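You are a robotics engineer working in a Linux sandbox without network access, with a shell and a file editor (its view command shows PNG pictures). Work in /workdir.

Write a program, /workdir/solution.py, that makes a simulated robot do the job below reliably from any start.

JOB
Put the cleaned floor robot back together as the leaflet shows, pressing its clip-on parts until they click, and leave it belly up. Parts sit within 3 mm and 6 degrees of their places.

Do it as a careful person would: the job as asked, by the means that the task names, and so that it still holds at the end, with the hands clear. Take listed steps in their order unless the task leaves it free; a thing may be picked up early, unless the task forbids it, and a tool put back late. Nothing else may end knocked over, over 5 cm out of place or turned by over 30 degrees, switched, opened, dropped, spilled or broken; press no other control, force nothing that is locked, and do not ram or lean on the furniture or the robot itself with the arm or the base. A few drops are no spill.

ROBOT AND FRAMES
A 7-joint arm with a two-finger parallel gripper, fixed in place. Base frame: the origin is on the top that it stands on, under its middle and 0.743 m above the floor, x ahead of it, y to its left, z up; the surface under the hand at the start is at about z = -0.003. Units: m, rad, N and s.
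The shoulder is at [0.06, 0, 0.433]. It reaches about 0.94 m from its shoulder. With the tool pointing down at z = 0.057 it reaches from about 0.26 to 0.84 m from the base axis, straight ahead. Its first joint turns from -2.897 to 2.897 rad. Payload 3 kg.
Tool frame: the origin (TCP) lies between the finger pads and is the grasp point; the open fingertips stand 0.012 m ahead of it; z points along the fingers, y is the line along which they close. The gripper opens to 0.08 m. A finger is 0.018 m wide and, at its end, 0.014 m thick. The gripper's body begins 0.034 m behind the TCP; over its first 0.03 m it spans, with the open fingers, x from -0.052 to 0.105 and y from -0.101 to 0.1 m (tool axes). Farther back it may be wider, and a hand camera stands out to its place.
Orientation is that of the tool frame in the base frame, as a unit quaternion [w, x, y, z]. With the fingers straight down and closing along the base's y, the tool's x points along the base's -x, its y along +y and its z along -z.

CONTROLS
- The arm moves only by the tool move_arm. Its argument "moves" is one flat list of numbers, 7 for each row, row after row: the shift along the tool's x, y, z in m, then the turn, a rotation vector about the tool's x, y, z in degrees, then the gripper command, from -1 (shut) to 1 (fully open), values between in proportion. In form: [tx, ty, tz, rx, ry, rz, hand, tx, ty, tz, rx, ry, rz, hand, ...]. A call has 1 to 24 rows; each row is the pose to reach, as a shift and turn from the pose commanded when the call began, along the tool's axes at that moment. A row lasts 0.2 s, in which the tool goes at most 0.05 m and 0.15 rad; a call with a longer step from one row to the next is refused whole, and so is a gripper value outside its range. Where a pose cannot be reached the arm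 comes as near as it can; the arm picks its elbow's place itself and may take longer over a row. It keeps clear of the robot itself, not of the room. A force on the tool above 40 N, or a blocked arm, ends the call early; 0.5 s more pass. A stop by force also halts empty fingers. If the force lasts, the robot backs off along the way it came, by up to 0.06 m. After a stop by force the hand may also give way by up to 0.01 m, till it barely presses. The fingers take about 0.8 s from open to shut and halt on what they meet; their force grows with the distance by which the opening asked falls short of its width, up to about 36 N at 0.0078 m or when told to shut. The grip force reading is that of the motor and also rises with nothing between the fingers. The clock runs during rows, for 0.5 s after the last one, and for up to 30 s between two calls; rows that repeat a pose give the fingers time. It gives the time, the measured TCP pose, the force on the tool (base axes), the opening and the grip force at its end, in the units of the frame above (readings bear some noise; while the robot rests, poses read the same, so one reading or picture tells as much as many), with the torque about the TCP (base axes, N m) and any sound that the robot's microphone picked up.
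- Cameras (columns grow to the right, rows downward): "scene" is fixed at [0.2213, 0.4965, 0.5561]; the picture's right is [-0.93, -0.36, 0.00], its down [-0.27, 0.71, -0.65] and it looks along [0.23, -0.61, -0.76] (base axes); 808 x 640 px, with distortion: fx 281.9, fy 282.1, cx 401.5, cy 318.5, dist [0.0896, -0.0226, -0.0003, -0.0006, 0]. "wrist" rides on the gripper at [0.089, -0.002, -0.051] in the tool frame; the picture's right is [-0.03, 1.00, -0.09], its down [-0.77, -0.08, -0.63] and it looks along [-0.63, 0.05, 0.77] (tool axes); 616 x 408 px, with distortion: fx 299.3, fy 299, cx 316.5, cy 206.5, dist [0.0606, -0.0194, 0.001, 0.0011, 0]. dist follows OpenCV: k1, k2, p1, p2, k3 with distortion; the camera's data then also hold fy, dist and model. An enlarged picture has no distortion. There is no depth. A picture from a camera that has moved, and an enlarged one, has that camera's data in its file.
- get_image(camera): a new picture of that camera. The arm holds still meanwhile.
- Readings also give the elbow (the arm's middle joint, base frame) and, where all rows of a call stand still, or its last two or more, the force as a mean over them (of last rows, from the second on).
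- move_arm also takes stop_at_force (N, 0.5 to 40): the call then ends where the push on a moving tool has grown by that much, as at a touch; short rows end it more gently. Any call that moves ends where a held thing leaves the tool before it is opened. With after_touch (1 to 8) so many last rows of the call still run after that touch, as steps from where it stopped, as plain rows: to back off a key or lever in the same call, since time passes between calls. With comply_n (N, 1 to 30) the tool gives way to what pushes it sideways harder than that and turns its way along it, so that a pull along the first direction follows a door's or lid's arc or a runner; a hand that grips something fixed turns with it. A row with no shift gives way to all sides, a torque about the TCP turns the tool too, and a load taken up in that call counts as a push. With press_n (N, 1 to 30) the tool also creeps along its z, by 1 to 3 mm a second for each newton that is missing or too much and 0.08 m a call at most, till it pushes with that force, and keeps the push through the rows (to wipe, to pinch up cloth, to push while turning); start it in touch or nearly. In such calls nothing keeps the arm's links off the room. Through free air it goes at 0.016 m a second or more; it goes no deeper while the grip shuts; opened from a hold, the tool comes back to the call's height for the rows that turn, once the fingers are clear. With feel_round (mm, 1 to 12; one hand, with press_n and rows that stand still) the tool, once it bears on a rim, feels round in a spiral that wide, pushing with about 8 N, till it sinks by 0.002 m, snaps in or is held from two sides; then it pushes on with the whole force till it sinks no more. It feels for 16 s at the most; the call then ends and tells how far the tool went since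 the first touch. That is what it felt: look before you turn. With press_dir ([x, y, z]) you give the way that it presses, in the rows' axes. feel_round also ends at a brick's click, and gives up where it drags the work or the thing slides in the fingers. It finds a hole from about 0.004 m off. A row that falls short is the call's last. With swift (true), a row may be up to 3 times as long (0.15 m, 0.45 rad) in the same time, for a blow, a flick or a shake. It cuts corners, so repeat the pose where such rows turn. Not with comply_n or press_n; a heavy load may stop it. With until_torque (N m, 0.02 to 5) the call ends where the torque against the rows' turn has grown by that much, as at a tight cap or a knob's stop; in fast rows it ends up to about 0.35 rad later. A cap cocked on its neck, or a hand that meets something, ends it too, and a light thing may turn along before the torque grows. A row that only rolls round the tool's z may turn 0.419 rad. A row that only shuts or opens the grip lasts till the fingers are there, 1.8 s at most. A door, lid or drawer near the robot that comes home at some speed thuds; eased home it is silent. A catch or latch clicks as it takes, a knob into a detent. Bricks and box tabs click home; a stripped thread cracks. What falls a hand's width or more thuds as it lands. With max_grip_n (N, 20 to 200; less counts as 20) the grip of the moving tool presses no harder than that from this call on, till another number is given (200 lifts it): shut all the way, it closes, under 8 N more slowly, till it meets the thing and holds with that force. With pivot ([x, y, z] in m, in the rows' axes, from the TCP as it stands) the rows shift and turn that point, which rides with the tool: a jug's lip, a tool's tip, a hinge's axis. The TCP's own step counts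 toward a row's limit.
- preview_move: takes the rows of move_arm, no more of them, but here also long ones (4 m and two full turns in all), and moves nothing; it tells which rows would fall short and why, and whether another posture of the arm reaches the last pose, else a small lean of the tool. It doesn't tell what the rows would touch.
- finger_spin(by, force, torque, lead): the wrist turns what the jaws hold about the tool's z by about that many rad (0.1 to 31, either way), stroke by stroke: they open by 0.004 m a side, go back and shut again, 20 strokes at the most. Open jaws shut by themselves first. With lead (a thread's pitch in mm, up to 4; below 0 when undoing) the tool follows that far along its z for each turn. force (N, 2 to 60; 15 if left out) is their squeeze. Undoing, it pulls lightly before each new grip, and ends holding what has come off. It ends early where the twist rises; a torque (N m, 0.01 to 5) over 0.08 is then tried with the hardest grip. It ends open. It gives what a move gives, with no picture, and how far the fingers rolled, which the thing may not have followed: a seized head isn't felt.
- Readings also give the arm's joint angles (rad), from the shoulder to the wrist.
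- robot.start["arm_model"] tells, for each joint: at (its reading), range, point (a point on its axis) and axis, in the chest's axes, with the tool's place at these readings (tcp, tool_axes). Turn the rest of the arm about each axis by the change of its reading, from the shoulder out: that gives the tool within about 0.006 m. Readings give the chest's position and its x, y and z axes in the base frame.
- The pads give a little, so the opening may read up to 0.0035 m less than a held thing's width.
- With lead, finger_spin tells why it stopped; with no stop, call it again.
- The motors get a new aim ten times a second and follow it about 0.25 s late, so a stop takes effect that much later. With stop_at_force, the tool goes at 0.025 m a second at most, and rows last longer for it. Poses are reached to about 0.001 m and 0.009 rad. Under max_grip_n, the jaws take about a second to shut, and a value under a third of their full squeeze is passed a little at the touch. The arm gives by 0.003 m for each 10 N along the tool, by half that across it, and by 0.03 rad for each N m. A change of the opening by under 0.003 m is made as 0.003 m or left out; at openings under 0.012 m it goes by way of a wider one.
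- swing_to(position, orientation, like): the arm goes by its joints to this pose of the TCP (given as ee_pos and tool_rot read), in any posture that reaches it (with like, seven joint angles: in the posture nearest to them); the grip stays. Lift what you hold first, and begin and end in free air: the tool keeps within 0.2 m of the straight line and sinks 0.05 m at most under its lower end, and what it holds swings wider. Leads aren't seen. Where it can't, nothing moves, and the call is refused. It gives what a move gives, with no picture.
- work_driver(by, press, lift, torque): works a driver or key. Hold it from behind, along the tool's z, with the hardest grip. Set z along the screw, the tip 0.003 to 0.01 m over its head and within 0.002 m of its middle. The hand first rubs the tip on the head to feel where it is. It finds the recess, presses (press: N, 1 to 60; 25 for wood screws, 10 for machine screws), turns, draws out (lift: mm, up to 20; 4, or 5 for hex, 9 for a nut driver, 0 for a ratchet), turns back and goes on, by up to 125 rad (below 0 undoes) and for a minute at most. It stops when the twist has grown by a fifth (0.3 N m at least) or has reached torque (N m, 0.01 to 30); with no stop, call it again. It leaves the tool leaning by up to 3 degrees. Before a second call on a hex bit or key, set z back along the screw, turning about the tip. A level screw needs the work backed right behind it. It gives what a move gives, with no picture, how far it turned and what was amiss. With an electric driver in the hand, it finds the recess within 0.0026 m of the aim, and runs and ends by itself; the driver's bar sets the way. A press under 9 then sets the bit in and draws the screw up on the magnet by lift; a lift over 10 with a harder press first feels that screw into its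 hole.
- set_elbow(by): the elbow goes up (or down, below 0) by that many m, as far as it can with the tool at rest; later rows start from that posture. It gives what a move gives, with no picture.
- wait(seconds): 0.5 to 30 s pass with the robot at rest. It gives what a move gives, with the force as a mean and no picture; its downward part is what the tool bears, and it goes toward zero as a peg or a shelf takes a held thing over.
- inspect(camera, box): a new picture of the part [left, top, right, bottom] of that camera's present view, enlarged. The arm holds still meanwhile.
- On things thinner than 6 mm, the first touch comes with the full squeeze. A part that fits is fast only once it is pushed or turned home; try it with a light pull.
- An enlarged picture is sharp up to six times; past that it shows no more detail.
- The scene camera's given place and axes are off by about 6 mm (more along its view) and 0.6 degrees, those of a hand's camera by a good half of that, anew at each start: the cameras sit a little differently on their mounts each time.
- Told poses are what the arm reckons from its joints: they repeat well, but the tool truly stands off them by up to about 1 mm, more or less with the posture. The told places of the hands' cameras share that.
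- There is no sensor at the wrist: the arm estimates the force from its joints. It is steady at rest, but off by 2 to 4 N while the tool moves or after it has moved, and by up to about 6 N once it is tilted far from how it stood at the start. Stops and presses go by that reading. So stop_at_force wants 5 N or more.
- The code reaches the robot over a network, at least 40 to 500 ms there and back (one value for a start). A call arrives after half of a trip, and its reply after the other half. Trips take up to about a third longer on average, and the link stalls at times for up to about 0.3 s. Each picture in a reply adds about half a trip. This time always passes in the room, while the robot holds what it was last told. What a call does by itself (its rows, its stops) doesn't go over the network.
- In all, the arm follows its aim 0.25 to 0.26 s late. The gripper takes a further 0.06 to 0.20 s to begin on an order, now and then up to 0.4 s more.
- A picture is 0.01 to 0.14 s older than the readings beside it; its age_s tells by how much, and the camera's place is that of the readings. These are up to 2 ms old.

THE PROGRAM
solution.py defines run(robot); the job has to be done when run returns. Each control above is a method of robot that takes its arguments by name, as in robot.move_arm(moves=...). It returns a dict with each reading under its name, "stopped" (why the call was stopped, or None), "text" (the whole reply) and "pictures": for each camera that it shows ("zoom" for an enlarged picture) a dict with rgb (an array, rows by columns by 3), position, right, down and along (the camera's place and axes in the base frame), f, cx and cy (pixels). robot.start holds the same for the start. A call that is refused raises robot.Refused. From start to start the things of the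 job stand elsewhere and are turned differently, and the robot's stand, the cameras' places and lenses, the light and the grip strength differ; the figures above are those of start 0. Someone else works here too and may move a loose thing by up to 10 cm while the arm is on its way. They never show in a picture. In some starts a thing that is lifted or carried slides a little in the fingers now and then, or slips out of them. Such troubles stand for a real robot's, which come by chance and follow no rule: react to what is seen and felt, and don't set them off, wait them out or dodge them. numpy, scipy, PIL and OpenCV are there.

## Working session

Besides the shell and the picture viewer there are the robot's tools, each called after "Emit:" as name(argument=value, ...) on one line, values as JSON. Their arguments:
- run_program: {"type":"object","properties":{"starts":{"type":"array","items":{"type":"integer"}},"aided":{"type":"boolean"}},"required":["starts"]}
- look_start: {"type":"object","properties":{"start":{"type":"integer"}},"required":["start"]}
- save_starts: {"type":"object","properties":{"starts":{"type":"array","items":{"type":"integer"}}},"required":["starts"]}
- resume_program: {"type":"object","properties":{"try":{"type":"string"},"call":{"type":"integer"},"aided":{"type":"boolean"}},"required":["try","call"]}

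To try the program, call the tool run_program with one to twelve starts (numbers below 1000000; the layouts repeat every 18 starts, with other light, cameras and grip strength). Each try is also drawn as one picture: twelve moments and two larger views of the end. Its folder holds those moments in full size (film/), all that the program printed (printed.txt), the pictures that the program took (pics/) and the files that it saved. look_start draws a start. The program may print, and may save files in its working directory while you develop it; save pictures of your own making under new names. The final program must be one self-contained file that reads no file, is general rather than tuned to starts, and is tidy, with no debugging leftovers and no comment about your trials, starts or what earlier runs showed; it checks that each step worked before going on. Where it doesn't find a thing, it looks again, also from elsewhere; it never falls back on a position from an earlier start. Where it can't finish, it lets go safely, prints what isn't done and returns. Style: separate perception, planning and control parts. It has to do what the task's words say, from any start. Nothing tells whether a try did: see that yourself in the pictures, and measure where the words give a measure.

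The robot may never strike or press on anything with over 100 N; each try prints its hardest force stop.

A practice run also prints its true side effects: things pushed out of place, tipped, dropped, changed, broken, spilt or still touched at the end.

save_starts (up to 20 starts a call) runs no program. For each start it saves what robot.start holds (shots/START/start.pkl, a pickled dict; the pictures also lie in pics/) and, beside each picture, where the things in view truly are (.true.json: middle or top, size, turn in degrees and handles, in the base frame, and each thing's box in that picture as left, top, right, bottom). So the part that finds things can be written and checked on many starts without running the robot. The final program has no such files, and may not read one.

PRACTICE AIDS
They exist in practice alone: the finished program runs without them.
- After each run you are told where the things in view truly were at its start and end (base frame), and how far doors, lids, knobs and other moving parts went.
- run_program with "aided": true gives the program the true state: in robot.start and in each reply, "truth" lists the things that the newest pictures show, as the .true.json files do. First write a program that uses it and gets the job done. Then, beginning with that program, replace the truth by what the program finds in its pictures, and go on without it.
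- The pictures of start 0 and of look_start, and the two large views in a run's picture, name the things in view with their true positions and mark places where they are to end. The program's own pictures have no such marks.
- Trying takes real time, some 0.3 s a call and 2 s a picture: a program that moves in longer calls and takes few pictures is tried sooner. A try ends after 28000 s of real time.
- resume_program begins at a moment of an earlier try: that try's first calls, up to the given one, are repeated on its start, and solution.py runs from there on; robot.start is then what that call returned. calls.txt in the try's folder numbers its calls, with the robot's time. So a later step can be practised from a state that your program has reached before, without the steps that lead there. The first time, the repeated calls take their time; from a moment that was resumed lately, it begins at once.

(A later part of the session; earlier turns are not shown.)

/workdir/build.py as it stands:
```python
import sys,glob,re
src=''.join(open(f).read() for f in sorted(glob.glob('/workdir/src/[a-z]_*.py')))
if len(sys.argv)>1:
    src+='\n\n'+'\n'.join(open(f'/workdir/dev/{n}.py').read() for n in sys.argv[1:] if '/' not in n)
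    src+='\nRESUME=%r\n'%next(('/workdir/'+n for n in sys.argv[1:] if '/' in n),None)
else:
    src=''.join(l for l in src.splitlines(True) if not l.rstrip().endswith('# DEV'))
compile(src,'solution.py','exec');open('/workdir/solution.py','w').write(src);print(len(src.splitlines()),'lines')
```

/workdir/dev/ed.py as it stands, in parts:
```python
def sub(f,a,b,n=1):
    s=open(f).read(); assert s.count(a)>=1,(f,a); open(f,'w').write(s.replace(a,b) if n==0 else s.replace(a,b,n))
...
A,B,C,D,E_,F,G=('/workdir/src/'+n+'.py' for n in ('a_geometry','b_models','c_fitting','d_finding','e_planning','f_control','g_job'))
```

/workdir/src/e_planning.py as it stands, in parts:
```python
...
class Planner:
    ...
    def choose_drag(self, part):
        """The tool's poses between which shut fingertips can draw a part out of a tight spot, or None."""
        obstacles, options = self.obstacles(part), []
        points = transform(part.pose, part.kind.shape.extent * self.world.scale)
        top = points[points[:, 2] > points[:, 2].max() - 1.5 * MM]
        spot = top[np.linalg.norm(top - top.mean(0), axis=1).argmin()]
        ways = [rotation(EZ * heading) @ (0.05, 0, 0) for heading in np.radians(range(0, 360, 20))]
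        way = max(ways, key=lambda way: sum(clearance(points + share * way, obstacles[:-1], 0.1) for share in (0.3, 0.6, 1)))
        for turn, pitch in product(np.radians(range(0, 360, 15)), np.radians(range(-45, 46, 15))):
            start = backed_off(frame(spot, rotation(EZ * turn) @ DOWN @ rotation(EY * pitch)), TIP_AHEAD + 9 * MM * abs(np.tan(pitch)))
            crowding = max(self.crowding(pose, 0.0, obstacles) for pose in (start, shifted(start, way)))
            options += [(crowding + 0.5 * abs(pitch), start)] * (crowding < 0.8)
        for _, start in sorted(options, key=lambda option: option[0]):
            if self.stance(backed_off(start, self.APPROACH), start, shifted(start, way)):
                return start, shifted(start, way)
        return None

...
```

```bash
cd /workdir; cat src/f_control.py; cat dev/dropper.py
```

```text
# ======================================================================================
# Control: the arm and its camera
# ======================================================================================

class Trouble(Exception):
    """A step did not work out."""


class Dropped(Trouble):
    """The held part left the fingers."""


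class Lost(Exception):
    """The job cannot go on."""


class Arm:
    """Moves the tool. `goal` is the pose last commanded, `pose` the one last measured.
    `latched` counts the clicks heard, less the pops of parts coming off again."""
    ROW_TURN, CREEP, GIVE = 0.14, 0.7 * MM, 0.2 * MM

    def __init__(self, robot):
        self.robot, self.latched = robot, 0
        self._read(robot.start)
        self.goal, self.opening = self.pose, self.width

    def _read(self, reply):
        w, x, y, z = reply["tool_rot"]
        self.pose = frame(reply["ee_pos"], Rotation.from_quat((x, y, z, w)).as_matrix())
        self.joints, self.force = np.array(reply["joint angles"]), np.array(reply["contact_force"])
        self.width, self.stopped = reply["width"], reply["stopped"]
        heard = str(reply.get("heard"))
        self.latched += heard.count("snap") + heard.count("click") - heard.count("pop")
        if self.stopped:
            self.goal = self.pose
        if "left the tool" in str(self.stopped):
            raise Dropped("it slipped out of the fingers")

    def swing(self, stance):
        """Goes to a stance by the joints. Returns False if the robot refuses to."""
        x, y, z, w = Rotation.from_matrix(stance.pose[:3, :3]).as_quat().tolist()
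        try:
            self._read(self.robot.swing_to(position=stance.pose[:3, 3].tolist(), orientation=[w, x, y, z],
                                           like=stance.joints.tolist()))
        except self.robot.Refused:
            log("  refusal", str(__import__("sys").exc_info()[1])[:150])  # DEV
            return False
        if self.stopped:
            raise Trouble(f"a swing was stopped ({self.stopped})")
        self.goal = stance.pose
        return True

    def follow(self, poses, **options):
        """Runs through poses, one row each. Returns whether it got to the end."""
        hand = float(np.clip(2 * self.opening / FULL_OPENING - 1, -1, 1))
        for first in range(0, len(poses), 24):
            batch = poses[first:first + 24]
            steps = [inverse(self.goal) @ pose for pose in batch]
            rows = [[*step[:3, 3], *np.degrees(rotation_vector(step[:3, :3])), hand] for step in steps]
            self._read(self.robot.move_arm(moves=np.ravel(rows).tolist(), **options))
            if self.stopped:
                return False
            self.goal = self.pose if "press_n" in options else batch[-1]
        return True

    def move(self, target, step=0.03, **options):
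        """Goes straight to a pose, by rows of at most `step`."""
        change = inverse(self.goal) @ target
        shift, turn = change[:3, 3], rotation_vector(change[:3, :3])
        count = int(max(np.linalg.norm(shift) / step, np.linalg.norm(turn) / self.ROW_TURN)) + 1
        shares = np.arange(1, count + 1) / count
        return self.follow([self.goal @ frame(shift * share, rotation(turn * share)) for share in shares], **options)

    def set_jaws(self, opening, **options):
        if opening != self.opening:
            self.opening = opening
            self.follow([self.goal] * 2, **options)

    def bear_down(self, force):
        """Sinks slowly till something clicks or it pushes with a force, and then eases off.
        It yields to forces from the side, which would jam a part in its seat."""
        idle, latched = self.force, self.latched
        for _ in range(14):
            aside = np.clip(self.GIVE * (self.force - idle)[:2], -MM, MM)
            if not self.move(shifted(self.goal, (*aside, -3 * MM)), self.CREEP,
                             stop_at_force=float(np.clip(force - self.force[2], 5, force))):
                return
            log("  bears", self.force, (self.pose[:3, 3] - self.goal[:3, 3]) * 1e3)  # DEV
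            if self.latched > latched or self.force[2] > force:
                break
        self.move(self.pose, 0.003)

    def feel_round(self):
        """Feels for an opening beneath what it holds, and then eases off."""
        down = (-self.goal[2, :3]).tolist()
        self.follow([self.goal] * 5, press_n=10, press_dir=down, feel_round=3)
        self.follow([self.goal] * 3, press_n=3, press_dir=down)


class Camera:
    """Takes undistorted, enlarged pictures with the camera on the hand."""

    def __init__(self, robot, arm):
        self.robot, self.arm = robot, arm
        self.lens = robot.start["pictures"]["wrist"]
        self.size = np.array(self.lens["rgb"].shape[1::-1])
        self.in_tool = inverse(arm.pose) @ told_pose(self.lens)
        self.mount = np.eye(4)

    def shoot(self, box):
        picture = self.robot.inspect(camera="wrist", box=[int(edge) for edge in box])["pictures"]["zoom"]
        hand = [solid.placed(self.arm.pose) for solid in fingers(self.arm.width) + PALM[:2]]
        return View(picture, self.mount, hand)

    def tool_pose(self, view):
        """Where the tool was when a picture was taken."""
        return view.told @ inverse(self.in_tool)

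    def pixels(self, points):
        """Where points lie in the camera's own, distorted picture."""
        local = transform(inverse(self.arm.pose @ self.in_tool @ self.mount), points)
        flat = np.clip(local[:, :2] / np.maximum(local[:, 2:], 0.01), -1.3, 1.3)
        square, lens = (flat ** 2).sum(1, keepdims=True), self.lens
        bulge = 1 + lens["dist"][0] * square + lens["dist"][1] * square ** 2
        return flat * bulge * lens["f"] + (lens["cx"], lens["cy"])

    def picture_of(self, points, margin=15, widest=450):
        """Views that between them cover these points, as far as the camera sees them."""
        pixels = self.pixels(points)
        low = np.clip(pixels.min(0) - margin, 0, self.size - 60)
        high = np.clip(pixels.max(0) + margin, low + 60, self.size)
        counts = ((high - low) / self.size * self.size[0] / widest).astype(int) + 1
        columns, rows = (np.linspace(a, b, count + 1) for a, b, count in zip(low, high, counts))
        return [self.shoot((left, top, right, bottom))
                for top, bottom in zip(rows, rows[1:]) for left, right in zip(columns, columns[1:])]

    def panorama(self):
        """Four overlapping views of all that the camera sees."""
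        width, height = self.size
        return [self.shoot((left * width, top * height, (left + 0.55) * width, (top + 0.55) * height))
                for top, left in product((0, 0.35), (0, 0.45))]


class Hand:
    """Takes, carries, presses and sets down parts. `held` is the pose of `load` in the tool frame."""
    GENTLE, FIRM, HARD = 12, 28, 36

    def __init__(self, arm, planner):
        self.arm, self.planner, self.world = arm, planner, planner.world
        self.load = self.held = self.gripped = None

    def travel(self, stance):
        """Goes through free air to a stance."""
        if stance is None:
            raise Trouble("a pose is out of reach")
        load = self.load and skin(self.world.solids_of(self.load.kind.shape, self.held), 0.012)
        route = self.planner.route(self.arm.joints, stance, self.arm.width, load, self.load)
        if route is None:
            raise Trouble("there is no clear way")
        while route:
            if self.arm.swing(route[0]):
                route.pop(0)
            elif np.abs(route[0].joints - self.arm.joints).max() > 0.15:
                log("refused", self.arm.joints, route[0].joints)  # DEV
                route.insert(0, self.planner.stance_at((self.arm.joints + route[0].joints) / 2))
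            elif not self.arm.move(route[0].pose) or distance(self.arm.pose, route.pop(0).pose) > 0.004:
                raise Trouble("the arm cannot go that way")

    def tool_for(self, pose):
        """The tool's pose that brings the load to a pose."""
        return pose @ inverse(self.held)

    def take(self, part, grasp):
        """From just above a part: grips and lifts it."""
        arm, world, planned = self.arm, self.world, part.pose @ grasp.entry
        foot = world.foot_of(part.kind, part.pose)
        tips = transform(planned, finger_skin(grasp.opening))[:, 2].min()
        tool = backed_off(planned, np.clip(min(foot, world.body[2, 3]) + 1.5 * MM - tips, 0, 4 * MM))
        arm.set_jaws(grasp.opening)
        arm.move(backed_off(planned, self.planner.APPROACH))
        if not arm.move(tool, 0.005, stop_at_force=9):
            raise Trouble("the fingers met something")
        arm.set_jaws(0.0)
        log("gripped", arm.width, grasp.width, arm.force)  # DEV
        if not -0.0065 < arm.width - grasp.width < 0.004:
            raise Trouble("the jaws did not shut on it")
        self.load, self.held = part, shifted(inverse(grasp.pose), (inverse(arm.pose) @ planned)[:3, 3] * (1, 0, 1))
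        self.gripped = arm.width
        arm.move(self.planner.lifted(tool, 0.03 + max(0.0, world.ground_under(part.pose) - foot), grasp.width), 0.01)

    def drag(self, part, start, end):
        """Presses shut fingertips on a part and draws it along from one pose of the tool to another."""
        arm, way = self.arm, end[:3, 3] - start[:3, 3]
        self.travel(self.planner.stance(backed_off(start, self.planner.APPROACH), start, end))
        arm.set_jaws(0.0)
        if arm.move(backed_off(start, 0.005), 0.005, stop_at_force=9) and not arm.move(shifted(start, -0.008 * EZ), 0.002, stop_at_force=6):
            log("drags", arm.force, inverse(start) @ arm.pose)  # DEV
            arm.move(shifted(arm.goal, way), 0.004, press_n=8, press_dir=(-arm.goal[2, :3]).tolist())
            part.pose = shifted(part.pose, 0.7 * way)
            log("dragged", part.kind.name, way, arm.force, inverse(end) @ arm.pose)  # DEV
        arm.move(backed_off(arm.goal, self.planner.APPROACH), 0.012)

    def check_grip(self):
        if self.arm.width < 0.3 * self.gripped:
            raise Dropped("the jaws are empty")

    def release(self, back=Planner.APPROACH):
        arm, self.load = self.arm, None
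        arm.set_jaws(min(max(arm.width + 0.007, 0.013), FULL_OPENING))
        arm.move(backed_off(arm.goal, back), 0.012)

    def set_down(self, pose):
        """Lowers the load to a pose till it touches or the hand nearly does, and lets go."""
        arm, tool = self.arm, self.tool_for(pose)
        room = transform(tool, PALM_SKIN)[:, 2].min() - self.world.ground_under(pose) - 0.006
        if distance(arm.pose, tool) > 0.05 or angle_between(arm.pose, tool) > 0.2:
            self.travel(self.planner.stance(self.planner.lifted(tool, 0.03, arm.width), tool))
        if arm.move(shifted(tool, 0.004 * EZ), 0.005, stop_at_force=6):
            arm.move(shifted(tool, -min(room, 0.014) * EZ), 0.0015, stop_at_force=6)
        log("set down", inverse(tool) @ arm.pose, arm.force)  # DEV
        self.load.pose = arm.pose @ self.held
        self.release()

    def lower_into(self, seat):
        """From above a seat: lowers the load as far as the fingers can follow, and presses it if that is
        all the way. Returns whether it went in, and whether it did so smoothly."""
        arm, world, kind, latched = self.arm, self.world, self.load.kind, self.arm.latched
        lowest = deepest(kind, inverse(self.held), arm.width, world.scale)
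        inside, smooth = max(kind.entry - 5, lowest), True

        def sink_to(height, step, **options):
            return arm.move(self.tool_for(world.in_seat(seat, height)), step, **options)

        def above(height):
            log("  at", world.height_of(arm.pose @ self.held), "for", height, arm.force)  # DEV
            return world.height_of(arm.pose @ self.held) > height + 2 and arm.latched == latched

        if not sink_to(max(kind.entry + 3, lowest), 0.005, stop_at_force=10):
            return False, False
        sink_to(inside, 0.001)
        if inside < kind.entry - 3.5 and above(max(inside, kind.home + 2)):
            arm.feel_round()
            smooth = False
            if above(max(inside, kind.home + 2)):
                return False, False
        way_left = world.height_of(arm.goal @ self.held) - lowest
        if way_left > 1:
            arm.move(shifted(arm.goal, -way_left * MM * world.scale * EZ), 0.003, stop_at_force=self.GENTLE)
        if not kind.clicks or lowest > kind.home + 1:
            return True, smooth
        arm.bear_down(self.FIRM)
        if above(kind.home):
            arm.feel_round()
            arm.bear_down(self.FIRM)
        return not above(kind.home), arm.latched > latched

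    def twist_to(self, seat):
        """Turns a load that sits on a peg to the angle of its seat."""
        askew = wrap(yaw_of(inverse(self.world.in_seat(seat, 0)) @ self.arm.pose @ self.held))
        log("askew", np.degrees(askew))  # DEV
        if abs(askew) > 0.035:
            self.arm.move(self.arm.pose @ frame(yaw=askew))

    def push(self, part, seat, force):
        """Presses a part in its seat with the fingertips. Returns the height at which it then sits."""
        arm, world, kind = self.arm, self.world, part.kind
        tool = self.planner.choose_push(part, seat, arm.joints)
        if tool is None:
            raise Trouble("the fingers cannot get at it")
        lowest = world.in_seat(seat, kind.home) @ tool
        self.travel(self.planner.stance(backed_off(part.pose @ tool, 0.01), lowest))
        arm.set_jaws(kind.push.width * MM * world.scale)
        if not arm.move(backed_off(lowest, -0.006), 0.003, stop_at_force=7):
            arm.bear_down(force)
        height = world.height_of(arm.pose @ inverse(tool))
        log("pushed", kind.name, height - kind.home, arm.force)  # DEV
        part.pose = world.in_seat(seat, max(height, kind.home))
        arm.move(backed_off(arm.goal, 0.03), 0.015)
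        return height


_travel = Hand.travel; _RNG = []
def _dropping(hand, stance):
    if not _RNG and hand.load: _RNG.append(np.random.default_rng(int(abs(hand.world.body[0, 3]) * 1e7)))
    if hand.load and stance is not None and _RNG[0].random() < (0.1 if hand.load.kind in hand.world.tumbled else 0.4):
        load = skin(hand.world.solids_of(hand.load.kind.shape, hand.held), 0.012)
        route = hand.planner.route(hand.arm.joints, stance, hand.arm.width, load, hand.load)
        if route:
            path = list(steps_between([hand.arm.joints] + [r.joints for r in route], np.array([.05, .05, .05, .05, .2, .1, .4])))
            if len(path) > 3:
                k = _RNG[0].integers(len(path) // 5, len(path)); _travel(hand, hand.planner.stance_at(path[k]))
                log('DROPPING', hand.load.kind.name, k / len(path), inverse(hand.world.body) @ hand.arm.pose @ hand.held)
                hand.arm.set_jaws(min(hand.arm.width + .02, .08)); raise Dropped('let go on purpose')
    _travel(hand, stance)
Hand.travel = _dropping
_run2 = run
def run(robot):
    _run2(robot); log('memory', __import__('resource').getrusage(0).ru_maxrss / 1e3)
```

Emit:
run_program(starts=[0,5,14], aided=true)

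```text
start 0: the program ran to its end; ended at 149 s after 90 calls; force stops 0; side effects: none; picture: runs/031_start0/film.png
truly, at the start (base frame, m): floor robot body middle [0.36, -0.066, 0.042], turned -104.0 degrees; battery pack middle [0.142, -0.341, 0.023], turned -88.0 degrees; brush roller middle [0.436, 0.285, 0.02], turned -101.0 degrees; dust box middle [0.251, 0.36, 0.027], turned 92.0 degrees; mesh screen middle [0.369, -0.314, 0.013], turned 74.0 degrees; pleated filter middle [0.273, -0.498, 0.013], turned 73.0 degrees; battery cover middle [0.119, -0.445, 0.012], turned 148.0 degrees; brush guard middle [0.531, 0.272, 0.015], turned -80.0 degrees; axle clip middle [0.322, 0.283, 0.013], turned 91.0 degrees; wheel module middle [0.356, 0.151, 0.036], turned -128.0 degrees; side brush middle [0.279, 0.201, 0.012], turned 47.0 degrees; axle clip middle [0.331, 0.388, 0.013], turned 87.0 degrees; wheel module middle [0.297, -0.247, 0.036], turned -133.0 degrees; side brush middle [0.282, -0.337, 0.012], turned -7.0 degrees; ball caster middle [0.358, 0.248, 0.02], turned 102.0 degrees; mop plate middle [0.435, -0.384, 0.012], turned -93.0 degrees
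truly, at the end (base frame, m): floor robot body middle [0.36, -0.066, 0.042], turned -104.0 degrees; brush roller middle [0.436, 0.285, 0.02], turned -101.0 degrees; dust box middle [0.251, 0.36, 0.027], turned 92.0 degrees; mesh screen middle [0.369, -0.314, 0.013], turned 74.0 degrees; battery cover middle [0.119, -0.445, 0.012], turned 148.0 degrees; brush guard middle [0.531, 0.272, 0.015], turned -80.0 degrees; axle clip middle [0.322, 0.283, 0.013], turned 91.0 degrees; wheel module middle [0.356, 0.151, 0.036], turned -128.0 degrees; side brush middle [0.279, 0.201, 0.012], turned 47.0 degrees; axle clip middle [0.331, 0.388, 0.013], turned 87.0 degrees; ball caster middle [0.358, 0.248, 0.02], turned 102.0 degrees; mop plate middle [0.435, -0.384, 0.012], turned -93.0 degrees; service mat middle [0.342, -0.058, 0.003], turned -101.0 degrees

start 5: the program ran to its end; ended at 145 s after 73 calls; force stops 0; side effects: none; picture: runs/031_start5/film.png
truly, at the start (base frame, m): floor robot body middle [0.369, 0.126, 0.039], turned -79.0 degrees; battery pack middle [0.475, -0.33, 0.017], turned 93.0 degrees; brush roller middle [0.352, 0.453, 0.017], turned -84.0 degrees; dust box middle [0.189, 0.501, 0.024], turned 70.0 degrees; mesh screen middle [0.453, -0.082, 0.011], turned 90.0 degrees; pleated filter middle [0.34, -0.334, 0.008], turned -7.0 degrees; battery cover middle [0.281, -0.249, 0.009], turned 99.0 degrees; brush guard middle [0.485, 0.522, 0.013], turned -143.0 degrees; axle clip middle [0.246, 0.441, 0.011], turned 24.0 degrees; wheel module middle [0.312, 0.326, 0.034], turned 70.0 degrees; side brush middle [0.195, 0.359, 0.01], turned 36.0 degrees; axle clip middle [0.055, 0.355, 0.003], turned 8.0 degrees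; wheel module middle [0.352, -0.069, 0.034], turned 103.0 degrees; side brush middle [0.358, -0.143, 0.01], turned 120.0 degrees; ball caster middle [0.256, 0.599, 0.01], turned 80.0 degrees; mop plate middle [0.532, -0.157, 0.01], turned 95.0 degrees
truly, at the end (base frame, m): floor robot body middle [0.369, 0.126, 0.039], turned -79.0 degrees; brush roller middle [0.352, 0.453, 0.017], turned -84.0 degrees; dust box middle [0.189, 0.501, 0.024], turned 70.0 degrees; pleated filter middle [0.34, -0.334, 0.008], turned -7.0 degrees; battery cover middle [0.281, -0.249, 0.009], turned 99.0 degrees; brush guard middle [0.485, 0.522, 0.013], turned -143.0 degrees; axle clip middle [0.246, 0.441, 0.011], turned 24.0 degrees; wheel module middle [0.312, 0.326, 0.034], turned 70.0 degrees; side brush middle [0.195, 0.359, 0.01], turned 36.0 degrees; axle clip middle [0.055, 0.355, 0.003], turned 8.0 degrees; ball caster middle [0.256, 0.599, 0.01], turned 80.0 degrees; service mat middle [0.354, 0.126, 0.001], turned -84.0 degrees

start 14: the program ran to its end; ended at 177 s after 86 calls; force stops 0; side effects: none; picture: runs/031_start14/film.png
truly, at the start (base frame, m): floor robot body middle [0.461, 0.012, 0.04], turned -135.0 degrees; battery pack middle [0.213, -0.072, 0.021], turned 58.0 degrees; brush roller middle [0.757, 0.338, 0.018], turned 128.0 degrees; dust box middle [0.619, 0.383, 0.025], turned 50.0 degrees; mesh screen middle [0.366, -0.203, 0.012], turned 53.0 degrees; pleated filter middle [0.2, -0.329, 0.011], turned -161.0 degrees; battery cover middle [0.07, -0.212, 0.01], turned -126.0 degrees; brush guard middle [0.851, 0.18, 0.014], turned -167.0 degrees; axle clip middle [0.705, 0.458, 0.004], turned 71.0 degrees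; wheel module middle [0.596, 0.177, 0.035], turned -94.0 degrees; side brush middle [0.53, 0.296, 0.011], turned 26.0 degrees; axle clip middle [0.682, 0.315, 0.012], turned -63.0 degrees; wheel module middle [0.32, -0.117, 0.035], turned 65.0 degrees; side brush middle [0.285, -0.177, 0.011], turned 20.0 degrees; ball caster middle [0.641, 0.287, 0.019], turned -102.0 degrees; mop plate middle [0.332, -0.355, 0.011], turned -137.0 degrees
truly, at the end (base frame, m): floor robot body middle [0.461, 0.012, 0.04], turned -135.0 degrees; battery pack middle [0.213, -0.072, 0.021], turned 58.0 degrees; brush roller middle [0.757, 0.338, 0.018], turned 128.0 degrees; dust box middle [0.619, 0.383, 0.025], turned 50.0 degrees; mesh screen middle [0.366, -0.203, 0.012], turned 53.0 degrees; pleated filter middle [0.2, -0.329, 0.011], turned -161.0 degrees; battery cover middle [0.07, -0.212, 0.01], turned -126.0 degrees; brush guard middle [0.851, 0.18, 0.014], turned -167.0 degrees; axle clip middle [0.705, 0.458, 0.004], turned 71.0 degrees; wheel module middle [0.596, 0.177, 0.035], turned -94.0 degrees; side brush middle [0.53, 0.296, 0.011], turned 26.0 degrees; axle clip middle [0.682, 0.315, 0.012], turned -63.0 degrees; wheel module middle [0.32, -0.117, 0.035], turned 65.0 degrees; side brush middle [0.285, -0.177, 0.011], turned 20.0 degrees; ball caster middle [0.641, 0.287, 0.019], turned -102.0 degrees; mop plate middle [0.332, -0.355, 0.011], turned -137.0 degrees
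```

```bash
cd /workdir; for s in 0 5 14; do echo == $s; ./lg 031_start$s 'plan|drag|skip|moved|GAVE|Error|examined' 200 | tail -20; done; cat lg
```

```text
== 0
86 131: examined axle clip 0.95 0.95 1 {-0.3 -0.5 0.3|-0 t0}  #1
88 138: examined side brush 0.739 0.987 1 {0.3 0.7 0.3|-0 t0}  #2
90 149: examined axle clip 0.922 0.922 1 {-0.3 -0.7 0.3|-0 t0}  #3
90 149: Traceback (most recent call last): |  2385, in run |  2307, in run |  2296, in run |  2396, in _assemble |  1564, in choose_drag | TypeError: can't multiply sequence by non-int of type 'numpy.
== 5
65 105: examined brush guard 0.891 0.912 1 {-0.7 0.3 2.5|-0 t0}  #1
67 121: examined axle clip 0.926 0.926 1 {0.4 -0.8 1.0|0 t0}  #2
69 129: examined axle clip 0.893 0.893 1 {0.8 -0.1 1.1|0 t0}  #3
71 136: examined dust box 0.928 0.928 1 {0.8 0.7 0.8|0 t0}  #4
73 144: examined axle clip 0.921 0.921 1 {0.5 -1.0 1.0|0 t0}  #5
73 144: Traceback (most recent call last): |  2385, in run |  2307, in run |  2296, in run |  2396, in _assemble |  1564, in choose_drag | TypeError: can't multiply sequence by non-int of type 'numpy.
== 14
71 128: examined ball caster 0.878 0.878 1 {1.1 0.8 0.2|7 t0}  #1
73 136: examined axle clip 0.952 0.952 1 {-1.1 0.4 0.5|0 t0}  #2
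75 142: examined brush roller 0.859 0.859 1 {-1.5 -0.9 1.2|0 t0}  #3
81 157: examined mop plate 0.868 0.879 1 {0.9 -0.2 0|-0 t0}  #4
84 168: examined dust box 0.966 0.966 1 {0 -1.9 0.2|0 t0}  #5
86 177: examined axle clip 0.896 0.896 1 {-0.1 -1.4 0.2|-0 t0}  #6
86 177: Traceback (most recent call last): |  2385, in run |  2307, in run |  2296, in run |  2396, in _assemble |  1564, in choose_drag | TypeError: can't multiply sequence by non-int of type 'numpy.
#!/bin/bash
# lg [run-glob] [grep]
d=$(ls -d /workdir/runs/*$1 | tail -1); sed 's/mean force: \[[^]]*\] *|\? *//; s/stops so far: [0-9]*, the hardest at [0-9.]* N *|\? *//; s/; the commanded pose.*//; s/the force on the tool changed by as much as was asked/touch/; s/-0\.0\b/0/g; s/\b0\.0\b/0/g' $d/log.txt | grep -v '> *$' | grep -E "${2:-.}" | cut -c1-${3:-220}
```

```bash
cd /workdir; cat dev/ed.py; python3 - <<'EOF'
exec(open('dev/ed.py').read())
sub(E_, """            options += [(crowding + 0.5 * abs(pitch), start)] * (crowding < 0.8)
""", """            if crowding < 0.8:
                options.append((crowding + 0.5 * abs(pitch), start))
""")
EOF
python3 build.py aid devlog dragtest; cat dev/p1.py; cat dev/devlog.py | head -80
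```

```text
def sub(f,a,b,n=1):
    s=open(f).read(); assert s.count(a)>=1,(f,a); open(f,'w').write(s.replace(a,b) if n==0 else s.replace(a,b,n))
def span(f,a,b,new):
    s=open(f).read(); i=s.index(a); j=s.index(b,i+1) if b else len(s); open(f,'w').write(s[:i]+new+s[j:])
A,B,C,D,E_,F,G=('/workdir/src/'+n+'.py' for n in ('a_geometry','b_models','c_fitting','d_finding','e_planning','f_control','g_job'))
2403 lines
exec(open('dev/sv.py').read())
import time
for s in map(int,sys.argv[1:]):
    V,w,arm,P=setup(s); line=str(s); t=time.time()
    def rest(p,g,avoid=None):
        global line
        q=next((q for q in P.free_places(p,avoid) if P.allows_regrasp(p,g,q)),None)
        if q is None: line+='(NOREST)'; return
        line+='(w%.0f t%.0f rest %.2f)'%(g.width*1e3,180-np.degrees(tilt_of(g.entry)),distance(q,p.pose)); p.pose=q
    for k in LEAFLET_ORDER:
        for p in w.loose(k):
            n=k.name.split()[-1][:4]
            g=P.choose_grasp(p,p.pose); o=P.blocker(p,g)
            while o: og=P.choose_grasp(o,o.pose); line+=f' [{o.kind.name} {og.cost:.1f}]'; rest(o,og,p); g=P.choose_grasp(p,p.pose); o=P.blocker(p,g) if line.count('[')<4 else None
            if g is None: line+=f' {n}:NONE'; p.seat=w.free_seats(k)[0]; p.pose=w.in_seat(p.seat,k.home); continue
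            if g.cost>.5: line+=f' {n}:{g.cost:.1f}/{g.crowding:.1f}'
            if not g.seats: rest(p,g); g=P.choose_grasp(p,p.pose)
            p.seat=P.choose_seat(p,g.pose) or w.free_seats(k)[0]; p.pose=w.in_seat(p.seat,k.home)
    print(line,'%.0fs'%(time.time()-t),flush=True)
# ---- development only ----
import time as _time, pickle as _pickle, os as _os, traceback as _tb
_LOG = open('log.txt', 'w'); _N = [0, 0.0, 0]; _T0 = _time.time()
def _fmt(v):
    if isinstance(v, np.ndarray) and v.shape == (4, 4):
        return '<%.1f %.1f %.1f|%.1f %.1f %.1f>' % (*v[:3, 3] * 1e3, *np.degrees(rotation_vector(v[:3, :3])))
    if isinstance(v, np.ndarray): return '[' + ' '.join('%.3g' % x for x in v.ravel()) + ']'
    if isinstance(v, (float, np.floating)): return '%.4g' % v if abs(v) >= 10 else '%.3g' % v
    return str(v)
def log(*a, show=None):
    tag = ''
    if show is not None and show.matches:
        _N[2] += 1; tag = ' #%d' % _N[2]; ims = []
        for m in show.matches:
            im = (255 * (m.view.rgb[:, :, ::-1] / 255.) ** .7).astype(np.uint8).copy()
            for p, k in zip(m.view.project(m.points)[0], m.pull(0, .3e-3)[1]):
                cv2.circle(im, tuple(int(v) for v in np.round(p * 16)), 18, (0, 255, 0) if k > .5 else (0, 0, 255), -1, cv2.LINE_AA, 4)
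            ims.append(im)
        h = max(i.shape[0] for i in ims)
        cv2.imwrite('fit%03d.jpg' % _N[2], np.hstack([np.pad(i, ((0, h - i.shape[0]), (0, 4), (0, 0))) for i in ims[-4:]]), [cv2.IMWRITE_JPEG_QUALITY, 80])
    print('%d %.0f:' % (_N[0], _N[1]), *map(_fmt, a), tag, file=_LOG, flush=True)
class _Spy:
    def __init__(s, r): s.r = r; s.start = r.start; s.Refused = r.Refused; s.known = []; s.job = None; _SPY.append(s); _note(s, r.start.get('truth'))
    def __getattr__(s, n):
        def call(**k):
            rep = getattr(s.r, n)(**k); _N[0] += 1; _N[1] = rep.get('time_s', _N[1]); _note(s, rep.get('truth')); s.last = rep
            known = ('time_s', 'ee_pos', 'tool_rot', 'contact_force', 'moment', 'width', 'grasp_force', 'joint', 'elbow', 'chest', 'truth', 'mean force', 'stops so far')
            extra = [l for l in rep['text'].split('\n') if not l.startswith(known)]
            if extra and n != 'inspect': log('  >', ' | '.join(extra).replace('the force on the tool changed by as much as was asked', 'touch').split('; the commanded')[0][:200])
            return rep
        return call
_SPY = []
def off(kind, pose):
    T = _SPY[0].known; s = T[0]['size'][0] / .301 if T else 1
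    P = [true_pose(t, s) for t in T if t['name'] == kind.name]
    if not P: return '-'
    p = min(P, key=lambda p: distance(p, pose)); d = (inverse(p) @ pose)[:3, 3] * 1e3
    return '{%.1f %.1f %.1f|%.0f t%.0f}' % (*d, np.degrees(wrap(yaw_of(pose) - yaw_of(p), 2 * np.pi if kind is ROLLER else kind.period)), np.degrees(tilt_of(pose)))
def _note(spy, truth):
    for t in truth or []:
        same = [u for u in spy.known if u['name'] == t['name']]
        if 'centre' not in t or (t['name'] not in KINDS and t['name'] != 'floor robot body'): continue
        seen = [u['centre'] for u in truth if u['name'] == t['name'] and u is not t]
        dist = lambda u: np.linalg.norm(np.subtract(u['centre'], t['centre'])) + (u['centre'] in seen)
        u = min(same, key=dist, default=None); n = len(KINDS[t['name']].seats) if t['name'] in KINDS else 1
        if u is None or (len(same) < n and dist(u) > .12): spy.known.append(dict(t)); continue
        job = getattr(spy, 'job', None); held = job and job.hand.load and job.hand.load.kind.name == t['name']
        if dist(u) > .0025 and not held: log('  ~ moved', t['name'], np.subtract(t['centre'], u['centre']) * 1e3, t['yaw'] - u['yaw'], 't%s' % t.get('tilt'))
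        u.update(centre=t['centre'], yaw=t['yaw'], tilt=t.get('tilt', 0))
def checkpoint(job):
    w = job.world; job.arm.robot.job = job; pack = lambda L: [(s.pose, s.half, s.cylinder) for s in L]
    st = dict(body=w.body, scale=w.scale, parts=[(p.kind.name, p.pose, p.seat) for p in w.parts], leaflet=pack(w.leaflet), heaps=pack(w.heaps), bench=w.bench, lost=job.lost_at, tumbled=[k.name for k in w.tumbled],
              mount=job.camera.mount, goal=job.arm.goal, opening=job.arm.opening, start={k: v for k, v in job.arm.robot.start.items() if k != 'pictures'}, wrist=job.camera.lens, n=_N[0], known=job.arm.robot.known)
    st['wrist'] = dict(st['wrist'], rgb=np.zeros(st['wrist']['rgb'].shape[:2] + (0,)))
    _pickle.dump(st, open('ck%d.pkl' % _N[0], 'wb')); log('---- checkpoint')
def _resume(robot, path):
    st = _pickle.load(open(path, 'rb')); now = robot.start; robot.start = dict(st['start'], pictures=dict(wrist=st['wrist'])); job = Job(robot); job.arm._read(dict(now, stopped=None)); _N[0] = st['n']
    w = job.world; w.body, w.scale, w.bench, job.lost_at, robot.known = st['body'], st['scale'], st['bench'], st['lost'], st['known']
    w.parts = [Part(KINDS[n], p, s) for n, p, s in st['parts']]; w.leaflet, w.heaps = ([Solid(*c) for c in st[k]] for k in ('leaflet', 'heaps'))
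    job.camera.mount[:] = st['mount']; job.arm.goal, job.arm.opening = st['goal'], st['opening']
    w.tumbled = {KINDS[n] for n in st.get('tumbled', ())}
    job.scout.survey = lambda: None; job.run()
_run = run
def run(robot):
    try: _resume(_Spy(robot), RESUME) if RESUME else _run(_Spy(robot))
    except Exception: log(' | '.join(l.strip() for l in _tb.format_exc().splitlines() if l.startswith('  File') or not l.startswith(' ')).replace('File "solution.py", line',''))
    log('real time', _time.time() - _T0, 'cpu', _time.process_time())
```

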